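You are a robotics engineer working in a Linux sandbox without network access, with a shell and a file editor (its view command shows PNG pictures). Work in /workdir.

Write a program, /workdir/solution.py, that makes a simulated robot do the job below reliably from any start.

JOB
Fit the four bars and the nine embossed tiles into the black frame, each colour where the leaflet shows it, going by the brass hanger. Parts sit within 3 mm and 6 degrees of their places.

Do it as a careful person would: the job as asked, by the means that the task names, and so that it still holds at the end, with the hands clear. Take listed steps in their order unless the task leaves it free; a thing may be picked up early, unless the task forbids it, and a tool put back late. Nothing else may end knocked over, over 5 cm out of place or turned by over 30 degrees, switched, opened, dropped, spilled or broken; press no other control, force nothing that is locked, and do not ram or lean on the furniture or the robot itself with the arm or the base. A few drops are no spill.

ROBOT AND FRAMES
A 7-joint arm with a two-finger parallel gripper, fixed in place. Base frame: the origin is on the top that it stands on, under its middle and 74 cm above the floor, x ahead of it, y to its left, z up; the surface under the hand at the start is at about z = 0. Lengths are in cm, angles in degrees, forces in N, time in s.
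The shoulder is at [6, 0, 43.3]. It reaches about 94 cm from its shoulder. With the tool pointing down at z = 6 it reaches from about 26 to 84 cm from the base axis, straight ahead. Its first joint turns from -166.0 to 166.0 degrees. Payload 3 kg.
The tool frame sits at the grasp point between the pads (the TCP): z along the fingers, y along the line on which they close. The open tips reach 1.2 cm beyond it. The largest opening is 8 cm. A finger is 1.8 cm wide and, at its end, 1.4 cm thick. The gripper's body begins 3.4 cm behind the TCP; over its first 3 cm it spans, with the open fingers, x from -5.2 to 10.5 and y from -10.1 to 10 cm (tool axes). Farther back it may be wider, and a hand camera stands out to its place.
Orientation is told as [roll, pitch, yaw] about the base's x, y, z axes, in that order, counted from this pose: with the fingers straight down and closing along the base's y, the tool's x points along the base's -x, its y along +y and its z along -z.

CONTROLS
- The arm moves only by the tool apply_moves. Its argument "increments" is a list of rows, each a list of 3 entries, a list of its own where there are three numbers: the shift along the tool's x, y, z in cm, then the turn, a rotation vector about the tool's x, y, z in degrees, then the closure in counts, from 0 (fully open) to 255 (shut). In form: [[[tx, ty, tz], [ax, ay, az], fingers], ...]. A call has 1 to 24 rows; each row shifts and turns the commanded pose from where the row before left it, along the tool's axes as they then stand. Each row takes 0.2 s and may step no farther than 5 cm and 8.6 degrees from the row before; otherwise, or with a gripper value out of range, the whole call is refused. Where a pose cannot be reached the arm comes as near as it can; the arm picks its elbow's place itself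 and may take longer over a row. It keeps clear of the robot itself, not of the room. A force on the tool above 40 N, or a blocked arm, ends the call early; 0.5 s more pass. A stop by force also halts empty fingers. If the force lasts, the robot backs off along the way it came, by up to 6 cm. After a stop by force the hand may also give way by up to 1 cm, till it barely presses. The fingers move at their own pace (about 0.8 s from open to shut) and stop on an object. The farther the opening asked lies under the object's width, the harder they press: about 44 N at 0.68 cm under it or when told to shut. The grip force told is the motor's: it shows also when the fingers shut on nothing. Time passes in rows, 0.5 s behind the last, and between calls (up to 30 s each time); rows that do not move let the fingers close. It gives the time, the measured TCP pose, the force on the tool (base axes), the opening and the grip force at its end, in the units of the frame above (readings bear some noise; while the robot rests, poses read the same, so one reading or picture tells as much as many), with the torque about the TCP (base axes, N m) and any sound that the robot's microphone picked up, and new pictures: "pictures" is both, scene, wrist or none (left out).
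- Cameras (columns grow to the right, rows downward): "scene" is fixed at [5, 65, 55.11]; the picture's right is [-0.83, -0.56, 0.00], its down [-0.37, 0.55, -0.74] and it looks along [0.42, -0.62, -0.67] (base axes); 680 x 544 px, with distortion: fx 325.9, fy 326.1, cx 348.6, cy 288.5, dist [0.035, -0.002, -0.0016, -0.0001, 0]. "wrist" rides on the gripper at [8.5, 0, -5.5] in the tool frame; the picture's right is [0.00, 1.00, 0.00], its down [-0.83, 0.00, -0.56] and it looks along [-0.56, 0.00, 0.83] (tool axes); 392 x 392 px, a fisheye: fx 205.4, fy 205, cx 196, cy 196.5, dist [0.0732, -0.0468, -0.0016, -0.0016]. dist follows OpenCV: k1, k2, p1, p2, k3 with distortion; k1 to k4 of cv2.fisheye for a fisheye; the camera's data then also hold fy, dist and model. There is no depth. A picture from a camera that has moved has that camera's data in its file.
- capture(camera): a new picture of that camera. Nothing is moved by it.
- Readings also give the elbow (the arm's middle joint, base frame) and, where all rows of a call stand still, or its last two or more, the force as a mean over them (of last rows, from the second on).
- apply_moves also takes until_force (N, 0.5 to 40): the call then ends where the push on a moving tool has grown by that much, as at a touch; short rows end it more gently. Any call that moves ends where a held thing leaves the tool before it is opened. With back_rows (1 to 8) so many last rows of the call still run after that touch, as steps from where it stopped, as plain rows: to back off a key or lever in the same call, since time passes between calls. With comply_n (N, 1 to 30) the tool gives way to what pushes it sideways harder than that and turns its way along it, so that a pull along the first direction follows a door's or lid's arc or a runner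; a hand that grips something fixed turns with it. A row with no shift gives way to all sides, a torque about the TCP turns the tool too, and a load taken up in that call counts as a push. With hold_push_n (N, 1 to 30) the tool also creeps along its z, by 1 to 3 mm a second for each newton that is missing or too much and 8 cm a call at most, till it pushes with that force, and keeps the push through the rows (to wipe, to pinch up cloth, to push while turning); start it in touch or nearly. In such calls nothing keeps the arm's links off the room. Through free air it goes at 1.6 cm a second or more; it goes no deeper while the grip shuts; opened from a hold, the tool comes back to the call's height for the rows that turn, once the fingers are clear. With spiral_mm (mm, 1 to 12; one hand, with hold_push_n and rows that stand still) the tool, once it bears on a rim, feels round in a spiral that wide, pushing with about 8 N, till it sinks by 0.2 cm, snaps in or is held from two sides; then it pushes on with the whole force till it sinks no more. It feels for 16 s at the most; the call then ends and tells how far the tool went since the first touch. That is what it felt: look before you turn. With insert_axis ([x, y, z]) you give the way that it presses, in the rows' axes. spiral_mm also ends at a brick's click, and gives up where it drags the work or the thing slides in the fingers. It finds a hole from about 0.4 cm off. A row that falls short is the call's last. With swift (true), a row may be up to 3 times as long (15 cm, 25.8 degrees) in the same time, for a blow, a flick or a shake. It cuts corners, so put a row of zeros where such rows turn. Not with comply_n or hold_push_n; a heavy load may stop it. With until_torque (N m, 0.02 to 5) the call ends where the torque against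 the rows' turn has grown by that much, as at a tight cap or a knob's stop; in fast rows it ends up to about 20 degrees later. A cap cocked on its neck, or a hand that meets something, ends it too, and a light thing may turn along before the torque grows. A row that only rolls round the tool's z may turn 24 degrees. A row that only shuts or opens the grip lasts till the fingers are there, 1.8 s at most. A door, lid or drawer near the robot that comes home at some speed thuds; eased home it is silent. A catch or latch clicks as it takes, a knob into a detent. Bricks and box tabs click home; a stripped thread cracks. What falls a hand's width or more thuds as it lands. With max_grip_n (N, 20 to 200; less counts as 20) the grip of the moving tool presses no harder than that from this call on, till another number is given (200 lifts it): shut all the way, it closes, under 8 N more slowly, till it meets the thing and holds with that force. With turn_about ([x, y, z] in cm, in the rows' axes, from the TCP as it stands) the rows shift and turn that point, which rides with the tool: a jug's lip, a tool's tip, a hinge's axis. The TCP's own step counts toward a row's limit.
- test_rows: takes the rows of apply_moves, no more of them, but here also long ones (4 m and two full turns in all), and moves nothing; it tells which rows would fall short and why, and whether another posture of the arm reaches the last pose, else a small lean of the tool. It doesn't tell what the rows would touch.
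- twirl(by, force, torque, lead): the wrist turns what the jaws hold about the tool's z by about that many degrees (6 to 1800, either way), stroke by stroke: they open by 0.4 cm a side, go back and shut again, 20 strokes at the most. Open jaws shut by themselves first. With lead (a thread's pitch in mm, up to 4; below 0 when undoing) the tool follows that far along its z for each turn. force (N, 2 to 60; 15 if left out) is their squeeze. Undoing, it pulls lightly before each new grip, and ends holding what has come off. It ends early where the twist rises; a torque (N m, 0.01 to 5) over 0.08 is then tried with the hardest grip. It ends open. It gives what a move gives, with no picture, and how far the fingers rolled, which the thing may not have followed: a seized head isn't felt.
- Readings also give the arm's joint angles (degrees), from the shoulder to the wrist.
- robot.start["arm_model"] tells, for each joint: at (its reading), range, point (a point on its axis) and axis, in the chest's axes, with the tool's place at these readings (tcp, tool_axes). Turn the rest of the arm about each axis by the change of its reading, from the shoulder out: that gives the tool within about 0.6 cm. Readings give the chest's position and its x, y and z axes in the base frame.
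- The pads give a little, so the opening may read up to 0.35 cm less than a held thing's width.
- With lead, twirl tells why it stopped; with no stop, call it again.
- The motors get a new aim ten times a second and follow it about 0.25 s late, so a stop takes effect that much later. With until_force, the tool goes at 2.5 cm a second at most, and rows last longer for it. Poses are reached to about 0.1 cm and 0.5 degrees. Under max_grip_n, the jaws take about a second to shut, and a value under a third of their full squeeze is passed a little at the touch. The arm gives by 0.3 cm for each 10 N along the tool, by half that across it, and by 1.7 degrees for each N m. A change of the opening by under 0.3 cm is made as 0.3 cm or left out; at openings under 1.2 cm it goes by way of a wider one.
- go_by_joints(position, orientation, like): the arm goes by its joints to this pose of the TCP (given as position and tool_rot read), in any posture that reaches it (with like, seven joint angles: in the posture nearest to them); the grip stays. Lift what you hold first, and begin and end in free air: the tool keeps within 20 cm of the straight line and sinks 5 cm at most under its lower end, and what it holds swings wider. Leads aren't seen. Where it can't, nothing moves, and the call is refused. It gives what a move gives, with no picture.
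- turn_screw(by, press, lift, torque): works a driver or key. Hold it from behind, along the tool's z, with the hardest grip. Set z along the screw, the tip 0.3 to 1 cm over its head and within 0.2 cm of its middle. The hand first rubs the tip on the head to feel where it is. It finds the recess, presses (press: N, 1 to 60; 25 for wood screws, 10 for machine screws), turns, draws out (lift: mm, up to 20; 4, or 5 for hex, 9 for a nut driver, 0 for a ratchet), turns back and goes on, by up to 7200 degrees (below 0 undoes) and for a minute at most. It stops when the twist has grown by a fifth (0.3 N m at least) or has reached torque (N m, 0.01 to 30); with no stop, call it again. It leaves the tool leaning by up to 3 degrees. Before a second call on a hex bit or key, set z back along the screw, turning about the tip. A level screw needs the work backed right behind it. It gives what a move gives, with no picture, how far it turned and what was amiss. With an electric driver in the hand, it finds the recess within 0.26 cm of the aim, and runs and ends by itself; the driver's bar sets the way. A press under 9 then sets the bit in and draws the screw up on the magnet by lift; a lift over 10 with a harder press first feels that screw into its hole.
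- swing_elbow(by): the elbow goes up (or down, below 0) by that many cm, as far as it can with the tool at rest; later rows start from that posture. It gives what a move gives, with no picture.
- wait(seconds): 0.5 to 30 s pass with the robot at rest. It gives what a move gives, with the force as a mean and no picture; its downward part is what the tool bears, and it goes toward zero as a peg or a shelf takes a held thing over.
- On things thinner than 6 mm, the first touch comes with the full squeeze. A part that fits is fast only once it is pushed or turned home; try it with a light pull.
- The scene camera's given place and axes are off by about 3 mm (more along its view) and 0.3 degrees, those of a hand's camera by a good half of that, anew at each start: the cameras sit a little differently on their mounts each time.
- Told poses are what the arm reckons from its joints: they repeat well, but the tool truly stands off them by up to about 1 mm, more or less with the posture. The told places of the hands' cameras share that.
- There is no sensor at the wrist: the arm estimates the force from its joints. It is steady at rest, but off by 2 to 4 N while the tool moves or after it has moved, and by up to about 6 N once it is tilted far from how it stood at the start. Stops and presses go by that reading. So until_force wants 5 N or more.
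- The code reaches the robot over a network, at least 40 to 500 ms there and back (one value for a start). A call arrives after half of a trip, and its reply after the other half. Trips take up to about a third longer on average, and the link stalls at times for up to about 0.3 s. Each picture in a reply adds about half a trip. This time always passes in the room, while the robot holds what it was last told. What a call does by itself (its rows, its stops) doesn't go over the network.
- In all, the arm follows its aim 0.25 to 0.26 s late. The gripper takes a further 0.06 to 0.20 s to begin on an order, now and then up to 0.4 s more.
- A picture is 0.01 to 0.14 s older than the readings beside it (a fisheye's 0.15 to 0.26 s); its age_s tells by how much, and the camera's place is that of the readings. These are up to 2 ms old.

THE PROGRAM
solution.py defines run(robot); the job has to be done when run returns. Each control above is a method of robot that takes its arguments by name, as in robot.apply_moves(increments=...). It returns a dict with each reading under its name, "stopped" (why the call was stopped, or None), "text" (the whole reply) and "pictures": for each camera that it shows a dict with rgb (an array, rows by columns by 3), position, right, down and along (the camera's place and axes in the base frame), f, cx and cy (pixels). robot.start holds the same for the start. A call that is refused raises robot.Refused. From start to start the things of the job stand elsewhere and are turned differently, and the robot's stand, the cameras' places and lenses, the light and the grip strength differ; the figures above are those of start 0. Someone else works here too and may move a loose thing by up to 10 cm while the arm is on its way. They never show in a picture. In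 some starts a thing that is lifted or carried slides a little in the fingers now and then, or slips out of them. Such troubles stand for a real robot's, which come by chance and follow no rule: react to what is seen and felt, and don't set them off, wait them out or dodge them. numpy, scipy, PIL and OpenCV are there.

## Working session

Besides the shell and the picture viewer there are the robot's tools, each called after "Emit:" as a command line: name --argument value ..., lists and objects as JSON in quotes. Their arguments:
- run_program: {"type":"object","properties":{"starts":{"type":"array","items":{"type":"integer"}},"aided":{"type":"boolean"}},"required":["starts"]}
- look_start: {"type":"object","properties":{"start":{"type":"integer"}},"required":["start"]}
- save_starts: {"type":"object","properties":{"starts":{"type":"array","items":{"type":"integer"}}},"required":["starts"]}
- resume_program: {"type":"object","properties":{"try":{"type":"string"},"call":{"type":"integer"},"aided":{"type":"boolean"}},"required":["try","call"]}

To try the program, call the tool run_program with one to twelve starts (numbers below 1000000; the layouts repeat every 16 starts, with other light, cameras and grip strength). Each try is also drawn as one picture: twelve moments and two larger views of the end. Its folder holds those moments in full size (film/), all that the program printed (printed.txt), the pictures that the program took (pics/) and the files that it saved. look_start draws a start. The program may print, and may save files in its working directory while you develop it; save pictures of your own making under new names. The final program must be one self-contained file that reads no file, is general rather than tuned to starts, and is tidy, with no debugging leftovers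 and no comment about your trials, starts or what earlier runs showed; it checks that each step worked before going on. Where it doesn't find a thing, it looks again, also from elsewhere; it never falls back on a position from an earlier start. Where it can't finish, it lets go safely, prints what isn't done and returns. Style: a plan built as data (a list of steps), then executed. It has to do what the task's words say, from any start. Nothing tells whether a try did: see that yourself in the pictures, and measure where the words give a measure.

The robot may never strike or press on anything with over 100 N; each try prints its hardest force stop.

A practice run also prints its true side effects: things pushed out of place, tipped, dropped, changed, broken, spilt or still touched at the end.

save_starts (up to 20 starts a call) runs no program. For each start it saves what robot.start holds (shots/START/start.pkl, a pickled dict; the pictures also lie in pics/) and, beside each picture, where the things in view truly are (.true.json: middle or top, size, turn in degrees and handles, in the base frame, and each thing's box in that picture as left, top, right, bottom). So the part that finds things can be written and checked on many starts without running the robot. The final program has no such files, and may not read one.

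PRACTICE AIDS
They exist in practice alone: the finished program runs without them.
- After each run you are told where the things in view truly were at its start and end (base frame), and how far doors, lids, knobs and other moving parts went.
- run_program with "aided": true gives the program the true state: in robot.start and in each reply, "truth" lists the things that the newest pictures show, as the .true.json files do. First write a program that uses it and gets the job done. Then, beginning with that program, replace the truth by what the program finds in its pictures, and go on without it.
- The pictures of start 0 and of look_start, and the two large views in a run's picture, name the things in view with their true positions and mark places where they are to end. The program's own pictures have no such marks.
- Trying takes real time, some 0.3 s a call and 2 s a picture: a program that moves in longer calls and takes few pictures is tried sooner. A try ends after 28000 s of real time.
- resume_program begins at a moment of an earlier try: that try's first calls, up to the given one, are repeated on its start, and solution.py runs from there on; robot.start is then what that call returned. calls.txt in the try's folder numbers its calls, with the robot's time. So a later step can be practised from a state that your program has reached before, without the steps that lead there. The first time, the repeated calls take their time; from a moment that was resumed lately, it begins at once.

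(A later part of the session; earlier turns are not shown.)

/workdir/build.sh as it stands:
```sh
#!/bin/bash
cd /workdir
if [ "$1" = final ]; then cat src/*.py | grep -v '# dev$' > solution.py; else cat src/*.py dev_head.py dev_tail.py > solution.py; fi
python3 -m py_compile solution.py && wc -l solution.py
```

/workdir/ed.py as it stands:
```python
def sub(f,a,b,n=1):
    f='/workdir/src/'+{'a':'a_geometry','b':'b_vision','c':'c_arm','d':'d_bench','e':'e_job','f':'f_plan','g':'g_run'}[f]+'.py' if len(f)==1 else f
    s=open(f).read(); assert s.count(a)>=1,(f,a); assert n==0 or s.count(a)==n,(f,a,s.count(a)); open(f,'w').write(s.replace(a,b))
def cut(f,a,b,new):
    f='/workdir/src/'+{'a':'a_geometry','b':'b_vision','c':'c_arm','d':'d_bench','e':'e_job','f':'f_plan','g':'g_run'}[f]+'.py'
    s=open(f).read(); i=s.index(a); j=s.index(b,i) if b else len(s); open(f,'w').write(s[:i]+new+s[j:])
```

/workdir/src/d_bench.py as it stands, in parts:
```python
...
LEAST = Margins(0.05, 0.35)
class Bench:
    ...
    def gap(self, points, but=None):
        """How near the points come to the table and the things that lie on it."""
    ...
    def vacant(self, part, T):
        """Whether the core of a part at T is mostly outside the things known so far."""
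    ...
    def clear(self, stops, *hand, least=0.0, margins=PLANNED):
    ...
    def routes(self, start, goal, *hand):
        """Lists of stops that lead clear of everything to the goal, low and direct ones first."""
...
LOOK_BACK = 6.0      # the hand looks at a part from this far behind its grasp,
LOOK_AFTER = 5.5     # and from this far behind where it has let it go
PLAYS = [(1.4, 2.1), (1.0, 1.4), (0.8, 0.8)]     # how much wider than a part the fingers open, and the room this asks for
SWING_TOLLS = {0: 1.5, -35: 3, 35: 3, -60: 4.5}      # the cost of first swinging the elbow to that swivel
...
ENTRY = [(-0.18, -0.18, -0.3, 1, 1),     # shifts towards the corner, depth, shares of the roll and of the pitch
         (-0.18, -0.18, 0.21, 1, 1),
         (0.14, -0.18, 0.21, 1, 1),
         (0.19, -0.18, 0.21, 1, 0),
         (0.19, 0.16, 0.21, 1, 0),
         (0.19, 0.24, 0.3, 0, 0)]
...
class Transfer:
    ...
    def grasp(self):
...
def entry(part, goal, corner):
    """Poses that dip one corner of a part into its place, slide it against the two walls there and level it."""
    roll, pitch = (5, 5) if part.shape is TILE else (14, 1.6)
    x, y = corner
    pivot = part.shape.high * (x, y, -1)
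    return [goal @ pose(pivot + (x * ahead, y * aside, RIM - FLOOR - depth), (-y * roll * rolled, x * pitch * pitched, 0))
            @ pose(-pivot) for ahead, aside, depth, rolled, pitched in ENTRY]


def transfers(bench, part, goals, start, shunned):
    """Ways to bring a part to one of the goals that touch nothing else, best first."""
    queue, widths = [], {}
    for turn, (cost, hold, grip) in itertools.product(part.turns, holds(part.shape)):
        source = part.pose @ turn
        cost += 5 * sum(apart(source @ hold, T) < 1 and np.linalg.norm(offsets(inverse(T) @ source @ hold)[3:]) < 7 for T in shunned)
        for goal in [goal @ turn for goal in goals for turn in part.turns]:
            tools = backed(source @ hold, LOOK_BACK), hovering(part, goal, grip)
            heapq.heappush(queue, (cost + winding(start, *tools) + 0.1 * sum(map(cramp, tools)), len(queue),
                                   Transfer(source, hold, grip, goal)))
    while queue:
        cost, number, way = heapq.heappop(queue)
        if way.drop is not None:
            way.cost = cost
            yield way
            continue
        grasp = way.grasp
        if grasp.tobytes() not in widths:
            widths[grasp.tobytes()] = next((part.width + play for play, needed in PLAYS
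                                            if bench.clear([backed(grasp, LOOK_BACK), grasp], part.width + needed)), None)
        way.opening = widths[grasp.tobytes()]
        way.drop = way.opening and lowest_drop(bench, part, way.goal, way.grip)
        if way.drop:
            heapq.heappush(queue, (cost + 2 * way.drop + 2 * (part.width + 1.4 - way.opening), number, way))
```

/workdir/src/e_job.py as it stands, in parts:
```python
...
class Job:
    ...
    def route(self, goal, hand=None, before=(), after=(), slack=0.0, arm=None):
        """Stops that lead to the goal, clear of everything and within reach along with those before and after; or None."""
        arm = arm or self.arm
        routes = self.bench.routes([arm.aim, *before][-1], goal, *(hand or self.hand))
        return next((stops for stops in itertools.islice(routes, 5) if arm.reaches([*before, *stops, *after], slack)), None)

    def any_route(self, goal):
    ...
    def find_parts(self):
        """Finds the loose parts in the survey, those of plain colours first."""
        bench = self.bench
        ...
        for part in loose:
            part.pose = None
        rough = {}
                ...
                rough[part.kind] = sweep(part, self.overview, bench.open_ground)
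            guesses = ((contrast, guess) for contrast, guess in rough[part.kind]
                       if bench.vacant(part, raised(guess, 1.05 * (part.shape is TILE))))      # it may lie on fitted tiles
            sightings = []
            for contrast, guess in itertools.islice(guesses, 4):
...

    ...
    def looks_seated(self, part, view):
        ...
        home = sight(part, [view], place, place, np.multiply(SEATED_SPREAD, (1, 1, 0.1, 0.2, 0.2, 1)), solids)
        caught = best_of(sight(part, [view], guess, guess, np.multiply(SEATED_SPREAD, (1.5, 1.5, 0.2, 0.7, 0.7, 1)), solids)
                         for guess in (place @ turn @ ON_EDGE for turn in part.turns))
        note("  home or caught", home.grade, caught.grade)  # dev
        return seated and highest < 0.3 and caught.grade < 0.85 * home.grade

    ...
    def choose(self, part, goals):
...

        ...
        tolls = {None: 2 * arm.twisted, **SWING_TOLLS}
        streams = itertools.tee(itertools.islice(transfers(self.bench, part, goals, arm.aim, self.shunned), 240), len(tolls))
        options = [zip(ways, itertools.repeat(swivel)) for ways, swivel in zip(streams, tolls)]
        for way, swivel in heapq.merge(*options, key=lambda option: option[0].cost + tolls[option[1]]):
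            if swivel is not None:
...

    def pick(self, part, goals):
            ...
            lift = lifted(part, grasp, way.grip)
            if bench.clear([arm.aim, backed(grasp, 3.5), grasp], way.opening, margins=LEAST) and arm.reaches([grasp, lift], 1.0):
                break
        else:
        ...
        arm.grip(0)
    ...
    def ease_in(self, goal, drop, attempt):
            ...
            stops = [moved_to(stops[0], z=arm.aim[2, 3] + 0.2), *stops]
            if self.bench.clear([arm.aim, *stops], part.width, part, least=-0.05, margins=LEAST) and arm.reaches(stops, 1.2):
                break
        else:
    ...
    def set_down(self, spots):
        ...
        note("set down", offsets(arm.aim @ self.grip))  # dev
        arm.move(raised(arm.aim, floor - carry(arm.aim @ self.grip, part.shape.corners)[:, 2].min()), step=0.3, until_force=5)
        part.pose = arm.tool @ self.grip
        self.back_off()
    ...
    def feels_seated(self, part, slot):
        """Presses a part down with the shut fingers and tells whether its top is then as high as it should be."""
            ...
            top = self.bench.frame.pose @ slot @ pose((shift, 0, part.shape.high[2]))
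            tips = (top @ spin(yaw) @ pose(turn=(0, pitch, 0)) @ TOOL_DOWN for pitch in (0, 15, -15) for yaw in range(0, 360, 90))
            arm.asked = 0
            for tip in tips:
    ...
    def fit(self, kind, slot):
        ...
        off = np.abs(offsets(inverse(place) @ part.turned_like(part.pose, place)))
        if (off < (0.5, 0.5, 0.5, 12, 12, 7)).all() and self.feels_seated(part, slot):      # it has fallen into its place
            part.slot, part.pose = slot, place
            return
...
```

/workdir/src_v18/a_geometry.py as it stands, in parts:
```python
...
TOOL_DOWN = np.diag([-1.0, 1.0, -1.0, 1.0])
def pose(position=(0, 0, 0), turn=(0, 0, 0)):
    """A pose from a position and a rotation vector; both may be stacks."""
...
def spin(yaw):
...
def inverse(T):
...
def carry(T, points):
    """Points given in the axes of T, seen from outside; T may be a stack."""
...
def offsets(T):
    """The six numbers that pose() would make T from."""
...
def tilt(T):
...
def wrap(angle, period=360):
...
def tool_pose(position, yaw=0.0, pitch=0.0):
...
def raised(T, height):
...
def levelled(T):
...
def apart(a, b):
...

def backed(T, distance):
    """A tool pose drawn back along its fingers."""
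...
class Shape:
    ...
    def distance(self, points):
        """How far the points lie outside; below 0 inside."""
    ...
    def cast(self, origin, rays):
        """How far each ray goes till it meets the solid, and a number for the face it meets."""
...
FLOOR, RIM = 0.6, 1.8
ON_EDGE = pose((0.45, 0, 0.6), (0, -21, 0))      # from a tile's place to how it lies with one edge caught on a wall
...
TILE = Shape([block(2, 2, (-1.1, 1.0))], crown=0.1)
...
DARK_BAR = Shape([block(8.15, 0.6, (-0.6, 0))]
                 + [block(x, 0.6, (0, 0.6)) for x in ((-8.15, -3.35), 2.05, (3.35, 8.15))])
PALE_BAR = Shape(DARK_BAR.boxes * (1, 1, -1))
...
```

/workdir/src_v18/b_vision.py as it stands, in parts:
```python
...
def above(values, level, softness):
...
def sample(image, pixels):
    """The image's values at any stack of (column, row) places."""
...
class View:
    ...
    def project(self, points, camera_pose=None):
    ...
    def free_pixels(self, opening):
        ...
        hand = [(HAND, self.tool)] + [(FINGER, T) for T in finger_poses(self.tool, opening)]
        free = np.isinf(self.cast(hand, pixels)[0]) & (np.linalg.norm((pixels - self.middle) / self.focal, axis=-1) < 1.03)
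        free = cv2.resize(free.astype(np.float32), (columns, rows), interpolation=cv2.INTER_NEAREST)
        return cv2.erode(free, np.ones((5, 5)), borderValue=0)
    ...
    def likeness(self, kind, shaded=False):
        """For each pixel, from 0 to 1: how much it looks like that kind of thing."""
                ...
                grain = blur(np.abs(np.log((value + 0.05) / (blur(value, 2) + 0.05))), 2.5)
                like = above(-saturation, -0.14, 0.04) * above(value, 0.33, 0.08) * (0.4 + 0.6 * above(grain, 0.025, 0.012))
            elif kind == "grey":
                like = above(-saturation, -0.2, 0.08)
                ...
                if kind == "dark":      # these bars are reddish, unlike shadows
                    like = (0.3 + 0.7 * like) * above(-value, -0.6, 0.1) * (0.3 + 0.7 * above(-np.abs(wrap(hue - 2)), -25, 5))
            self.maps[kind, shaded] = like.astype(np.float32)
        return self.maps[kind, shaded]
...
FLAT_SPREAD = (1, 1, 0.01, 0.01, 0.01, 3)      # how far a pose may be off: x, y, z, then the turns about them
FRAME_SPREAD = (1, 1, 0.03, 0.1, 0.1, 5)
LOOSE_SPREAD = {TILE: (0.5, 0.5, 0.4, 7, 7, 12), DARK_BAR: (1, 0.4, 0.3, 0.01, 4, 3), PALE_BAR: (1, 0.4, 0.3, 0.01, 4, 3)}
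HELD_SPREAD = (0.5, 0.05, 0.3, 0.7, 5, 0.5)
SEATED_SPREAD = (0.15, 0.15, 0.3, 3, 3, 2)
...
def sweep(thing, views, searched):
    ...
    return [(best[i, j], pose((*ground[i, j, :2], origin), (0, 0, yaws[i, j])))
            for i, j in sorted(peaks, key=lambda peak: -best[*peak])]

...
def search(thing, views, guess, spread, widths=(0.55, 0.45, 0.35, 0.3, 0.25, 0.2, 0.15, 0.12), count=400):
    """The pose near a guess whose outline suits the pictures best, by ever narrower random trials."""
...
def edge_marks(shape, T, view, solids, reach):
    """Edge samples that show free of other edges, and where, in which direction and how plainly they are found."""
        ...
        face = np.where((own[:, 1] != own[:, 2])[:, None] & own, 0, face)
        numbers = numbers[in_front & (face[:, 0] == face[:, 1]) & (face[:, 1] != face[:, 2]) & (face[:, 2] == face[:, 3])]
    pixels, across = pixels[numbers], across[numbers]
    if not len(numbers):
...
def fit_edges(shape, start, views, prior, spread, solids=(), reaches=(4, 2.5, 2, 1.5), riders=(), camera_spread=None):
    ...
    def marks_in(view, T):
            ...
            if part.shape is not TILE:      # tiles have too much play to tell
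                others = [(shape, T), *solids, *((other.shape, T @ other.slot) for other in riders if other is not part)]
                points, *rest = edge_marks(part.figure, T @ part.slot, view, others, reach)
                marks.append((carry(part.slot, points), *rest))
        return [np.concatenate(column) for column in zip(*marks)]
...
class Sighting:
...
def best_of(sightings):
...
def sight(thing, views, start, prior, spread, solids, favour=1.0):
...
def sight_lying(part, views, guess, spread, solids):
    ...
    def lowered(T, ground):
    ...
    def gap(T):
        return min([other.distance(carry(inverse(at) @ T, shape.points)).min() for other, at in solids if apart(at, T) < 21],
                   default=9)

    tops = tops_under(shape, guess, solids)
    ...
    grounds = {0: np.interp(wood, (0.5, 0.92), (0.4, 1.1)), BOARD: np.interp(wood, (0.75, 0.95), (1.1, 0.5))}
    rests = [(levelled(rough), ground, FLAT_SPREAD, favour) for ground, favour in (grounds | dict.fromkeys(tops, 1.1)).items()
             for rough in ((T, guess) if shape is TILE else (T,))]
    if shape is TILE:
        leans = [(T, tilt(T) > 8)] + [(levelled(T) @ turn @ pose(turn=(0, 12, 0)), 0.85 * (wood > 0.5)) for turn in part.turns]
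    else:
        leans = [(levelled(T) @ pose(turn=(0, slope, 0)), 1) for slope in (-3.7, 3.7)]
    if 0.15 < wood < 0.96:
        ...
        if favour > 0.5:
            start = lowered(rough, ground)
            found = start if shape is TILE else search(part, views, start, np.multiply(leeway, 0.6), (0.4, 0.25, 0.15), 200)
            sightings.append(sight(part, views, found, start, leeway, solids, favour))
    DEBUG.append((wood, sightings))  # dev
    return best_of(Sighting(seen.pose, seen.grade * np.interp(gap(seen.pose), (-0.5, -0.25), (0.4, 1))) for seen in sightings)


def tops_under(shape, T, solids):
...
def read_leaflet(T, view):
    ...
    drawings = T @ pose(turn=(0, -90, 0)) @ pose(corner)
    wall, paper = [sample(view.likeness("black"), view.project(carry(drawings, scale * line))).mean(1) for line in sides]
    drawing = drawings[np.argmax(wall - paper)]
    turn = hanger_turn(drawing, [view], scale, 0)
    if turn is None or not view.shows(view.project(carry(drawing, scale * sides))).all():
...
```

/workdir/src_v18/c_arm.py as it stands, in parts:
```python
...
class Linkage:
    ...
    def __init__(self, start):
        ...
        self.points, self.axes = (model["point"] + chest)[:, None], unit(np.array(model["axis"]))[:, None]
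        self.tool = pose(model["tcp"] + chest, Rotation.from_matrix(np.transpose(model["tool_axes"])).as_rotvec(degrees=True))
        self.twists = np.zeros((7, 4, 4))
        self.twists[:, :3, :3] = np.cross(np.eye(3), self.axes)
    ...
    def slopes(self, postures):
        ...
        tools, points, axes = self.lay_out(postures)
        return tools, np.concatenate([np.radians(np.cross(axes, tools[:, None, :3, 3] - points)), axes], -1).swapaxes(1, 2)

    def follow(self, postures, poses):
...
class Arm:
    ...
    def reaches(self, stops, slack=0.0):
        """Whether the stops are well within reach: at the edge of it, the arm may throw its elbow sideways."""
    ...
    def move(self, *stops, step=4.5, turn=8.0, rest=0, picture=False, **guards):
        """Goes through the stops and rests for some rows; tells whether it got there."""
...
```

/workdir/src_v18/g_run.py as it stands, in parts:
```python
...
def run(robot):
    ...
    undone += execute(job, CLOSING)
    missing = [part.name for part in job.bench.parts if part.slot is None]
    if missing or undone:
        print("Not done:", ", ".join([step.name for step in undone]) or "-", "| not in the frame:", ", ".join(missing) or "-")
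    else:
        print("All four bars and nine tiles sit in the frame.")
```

```bash
cd /workdir && python3 - <<'E'
from ed import *
sub('b','''        free = np.isinf(self.cast(hand, pixels)[0]) & (np.linalg.norm((pixels - self.middle) / self.focal, axis=-1) < 1.03)
''','''        in_circle = np.linalg.norm((pixels - self.middle) / self.focal, axis=-1) < 1.03
        free = np.isinf(self.cast(hand, pixels)[0]) & in_circle
''')
sub('b','''                like = above(-saturation, -0.14, 0.04) * above(value, 0.33, 0.08) * (0.4 + 0.6 * above(grain, 0.025, 0.012))
''','''                embossed = 0.4 + 0.6 * above(grain, 0.025, 0.012)
                like = above(-saturation, -0.14, 0.04) * above(value, 0.33, 0.08) * embossed
''')
sub('b','''                    like = (0.3 + 0.7 * like) * above(-value, -0.6, 0.1) * (0.3 + 0.7 * above(-np.abs(wrap(hue - 2)), -25, 5))
''','''                    reddish = 0.3 + 0.7 * above(-np.abs(wrap(hue - 2)), -25, 5)
                    like = (0.3 + 0.7 * like) * above(-value, -0.6, 0.1) * reddish
''')
sub('b','''LOOSE_SPREAD = {TILE: (0.5, 0.5, 0.4, 7, 7, 12), DARK_BAR: (1, 0.4, 0.3, 0.01, 4, 3), PALE_BAR: (1, 0.4, 0.3, 0.01, 4, 3)}
''','''BAR_SPREAD = (1, 0.4, 0.3, 0.01, 4, 3)
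LOOSE_SPREAD = {TILE: (0.5, 0.5, 0.4, 7, 7, 12), DARK_BAR: BAR_SPREAD, PALE_BAR: BAR_SPREAD}
''')
sub('b','''        numbers = numbers[in_front & (face[:, 0] == face[:, 1]) & (face[:, 1] != face[:, 2]) & (face[:, 2] == face[:, 3])]
''','''        alone = (face[:, 0] == face[:, 1]) & (face[:, 1] != face[:, 2]) & (face[:, 2] == face[:, 3])
        numbers = numbers[in_front & alone]
''')
sub('b','''                others = [(shape, T), *solids, *((other.shape, T @ other.slot) for other in riders if other is not part)]
                points, *rest = edge_marks(part.figure, T @ part.slot, view, others, reach)
''','''                others = [(other.shape, T @ other.slot) for other in riders if other is not part]
                points, *rest = edge_marks(part.figure, T @ part.slot, view, [(shape, T), *solids, *others], reach)
''')
sub('b','''        return min([other.distance(carry(inverse(at) @ T, shape.points)).min() for other, at in solids if apart(at, T) < 21],
                   default=9)
''','''        return min([other.distance(carry(inverse(at) @ T, shape.points)).min()
                    for other, at in solids if apart(at, T) < 21], default=9)
''')
sub('b','''    rests = [(levelled(rough), ground, FLAT_SPREAD, favour) for ground, favour in (grounds | dict.fromkeys(tops, 1.1)).items()
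             for rough in ((T, guess) if shape is TILE else (T,))]
''','''    grounds.update(dict.fromkeys(tops, 1.1))
    rests = [(levelled(rough), ground, FLAT_SPREAD, favour) for ground, favour in grounds.items()
             for rough in ((T, guess) if shape is TILE else (T,))]
''')
sub('b','''        leans = [(T, tilt(T) > 8)] + [(levelled(T) @ turn @ pose(turn=(0, 12, 0)), 0.85 * (wood > 0.5)) for turn in part.turns]
''','''        leans = [(T, tilt(T) > 8)]
        leans += [(levelled(T) @ turn @ pose(turn=(0, 12, 0)), 0.85 * (wood > 0.5)) for turn in part.turns]
''')
sub('b','''            start = lowered(rough, ground)
            found = start if shape is TILE else search(part, views, start, np.multiply(leeway, 0.6), (0.4, 0.25, 0.15), 200)
''','''            found = start = lowered(rough, ground)
            if shape is not TILE:
                found = search(part, views, start, np.multiply(leeway, 0.6), (0.4, 0.25, 0.15), 200)
''')
sub('b','''    return best_of(Sighting(seen.pose, seen.grade * np.interp(gap(seen.pose), (-0.5, -0.25), (0.4, 1))) for seen in sightings)
''','''    return best_of(Sighting(seen.pose, seen.grade * np.interp(gap(seen.pose), (-0.5, -0.25), (0.4, 1)))
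                   for seen in sightings)
''')
sub('b','''    wall, paper = [sample(view.likeness("black"), view.project(carry(drawings, scale * line))).mean(1) for line in sides]
''','''    wall, paper = [sample(view.likeness("black"), view.project(carry(drawings, scale * line))).mean(1)
                   for line in sides]
''')
sub('b','-best[*peak]','-best[tuple(peak)]')
sub('c','''        self.tool = pose(model["tcp"] + chest, Rotation.from_matrix(np.transpose(model["tool_axes"])).as_rotvec(degrees=True))
''','''        turn = Rotation.from_matrix(np.transpose(model["tool_axes"]))
        self.tool = pose(model["tcp"] + chest, turn.as_rotvec(degrees=True))
''')
sub('c','''        return tools, np.concatenate([np.radians(np.cross(axes, tools[:, None, :3, 3] - points)), axes], -1).swapaxes(1, 2)
''','''        shifts = np.radians(np.cross(axes, tools[:, None, :3, 3] - points))
        return tools, np.concatenate([shifts, axes], -1).swapaxes(1, 2)
''')
sub('d','''     # how much wider than a part the fingers open, and the room this asks for''','''     # how much wider than a part the hand opens, given so much room''')
sub('d','''    return [goal @ pose(pivot + (x * ahead, y * aside, RIM - FLOOR - depth), (-y * roll * rolled, x * pitch * pitched, 0))
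            @ pose(-pivot) for ahead, aside, depth, rolled, pitched in ENTRY]
''','''    return [goal @ pose(pivot + (x * ahead, y * aside, RIM - FLOOR - depth))
            @ pose(turn=(-y * roll * rolled, x * pitch * pitched, 0)) @ pose(-pivot)
            for ahead, aside, depth, rolled, pitched in ENTRY]
''')
sub('d','''        cost += 5 * sum(apart(source @ hold, T) < 1 and np.linalg.norm(offsets(inverse(T) @ source @ hold)[3:]) < 7 for T in shunned)
''','''        cost += 5 * sum(alike(source @ hold, grasp) for grasp in shunned)
''')
sub('a','''def backed(T, distance):''','''def alike(a, b):
    return apart(a, b) < 1 and np.linalg.norm(offsets(inverse(a) @ b)[3:]) < 7


def backed(T, distance):''')
sub('d','''        grasp = way.grasp
        if grasp.tobytes() not in widths:
            widths[grasp.tobytes()] = next((part.width + play for play, needed in PLAYS
                                            if bench.clear([backed(grasp, LOOK_BACK), grasp], part.width + needed)), None)
        way.opening = widths[grasp.tobytes()]
''','''        key, descent = way.grasp.tobytes(), [backed(way.grasp, LOOK_BACK), way.grasp]
        if key not in widths:
            widths[key] = next((part.width + play for play, room in PLAYS if bench.clear(descent, part.width + room)), None)
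        way.opening = widths[key]
''')
sub('d','''            widths[key] = next((part.width + play for play, room in PLAYS if bench.clear(descent, part.width + room)), None)
''','''            plays = (play for play, room in PLAYS if bench.clear(descent, part.width + room))
            widths[key] = next((part.width + play for play in plays), None)
''')
sub('e','''"""Stops that lead to the goal, clear of everything and within reach along with those before and after; or None."""''','''"""Stops that lead clear of everything to the goal, in reach with those before and after; or None."""''')
sub('e','''        routes = self.bench.routes([arm.aim, *before][-1], goal, *(hand or self.hand))
        return next((stops for stops in itertools.islice(routes, 5) if arm.reaches([*before, *stops, *after], slack)), None)
''','''        routes = itertools.islice(self.bench.routes([arm.aim, *before][-1], goal, *(hand or self.hand)), 5)
        return next((stops for stops in routes if arm.reaches([*before, *stops, *after], slack)), None)
''')
sub('e','''            guesses = ((contrast, guess) for contrast, guess in rough[part.kind]
                       if bench.vacant(part, raised(guess, 1.05 * (part.shape is TILE))))      # it may lie on fitted tiles
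''','''            lift = 1.05 if part.shape is TILE else 0        # it may lie on fitted tiles
            guesses = ((contrast, T) for contrast, T in rough[part.kind] if bench.vacant(part, raised(T, lift)))
''')
sub('e','''        caught = best_of(sight(part, [view], guess, guess, np.multiply(SEATED_SPREAD, (1.5, 1.5, 0.2, 0.7, 0.7, 1)), solids)
                         for guess in (place @ turn @ ON_EDGE for turn in part.turns))
''','''        spread = np.multiply(SEATED_SPREAD, (1.5, 1.5, 0.2, 0.7, 0.7, 1))
        caught = best_of(sight(part, [view], guess, guess, spread, solids)
                         for guess in (place @ turn @ ON_EDGE for turn in part.turns))
''')
sub('e','''        streams = itertools.tee(itertools.islice(transfers(self.bench, part, goals, arm.aim, self.shunned), 240), len(tolls))
        options = [zip(ways, itertools.repeat(swivel)) for ways, swivel in zip(streams, tolls)]
''','''        ways = itertools.islice(transfers(self.bench, part, goals, arm.aim, self.shunned), 240)
        streams = itertools.tee(ways, len(tolls))
        options = [zip(stream, itertools.repeat(swivel)) for stream, swivel in zip(streams, tolls)]
''')
sub('e','''            if bench.clear([arm.aim, backed(grasp, 3.5), grasp], way.opening, margins=LEAST) and arm.reaches([grasp, lift], 1.0):
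''','''            if (bench.clear([arm.aim, backed(grasp, 3.5), grasp], way.opening, margins=LEAST)
                    and arm.reaches([grasp, lift], 1.0)):
''')
sub('e','''            if self.bench.clear([arm.aim, *stops], part.width, part, least=-0.05, margins=LEAST) and arm.reaches(stops, 1.2):
''','''            if (self.bench.clear([arm.aim, *stops], part.width, part, least=-0.05, margins=LEAST)
                    and arm.reaches(stops, 1.2)):
''')
sub('e','''        arm.move(raised(arm.aim, floor - carry(arm.aim @ self.grip, part.shape.corners)[:, 2].min()), step=0.3, until_force=5)
''','''        underside = carry(arm.aim @ self.grip, part.shape.corners)[:, 2].min()
        arm.move(raised(arm.aim, floor - underside), step=0.3, until_force=5)
''')
sub('e','''            tips = (top @ spin(yaw) @ pose(turn=(0, pitch, 0)) @ TOOL_DOWN for pitch in (0, 15, -15) for yaw in range(0, 360, 90))
''','''            tips = (top @ tool_pose((0, 0, 0), yaw, pitch) for pitch in (0, 15, -15) for yaw in range(0, 360, 90))
''')
sub('e','''        if (off < (0.5, 0.5, 0.5, 12, 12, 7)).all() and self.feels_seated(part, slot):      # it has fallen into its place
''','''        if (off < (0.5, 0.5, 0.5, 12, 12, 7)).all() and self.feels_seated(part, slot):      # it fell into its place
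''')
sub('g','''    missing = [part.name for part in job.bench.parts if part.slot is None]
    if missing or undone:
        print("Not done:", ", ".join([step.name for step in undone]) or "-", "| not in the frame:", ", ".join(missing) or "-")
    else:
''','''    missing = [part.name for part in job.bench.parts if part.slot is None]
    if undone:
        print("Not done:", ", ".join(step.name for step in undone))
    if missing:
        print("Not in the frame:", ", ".join(missing))
    if not undone and not missing:
''')
E
awk 'length>120 {print FILENAME":"FNR": "$0}' src/*.py | grep -v '# dev$'; ./build.sh; export OMP_NUM_THREADS=1; python3 t6.py 0 9
```

```text
1697 solution.py
0 15s u3 blu p10 j5 65 | gre p26 | pin p-26 | tea p36 j5 74 | U1:8 | ora p10 d0.9
9 14s u1 yel p10 | gre p31 | pin p-19 j5 80 | tea p36
```

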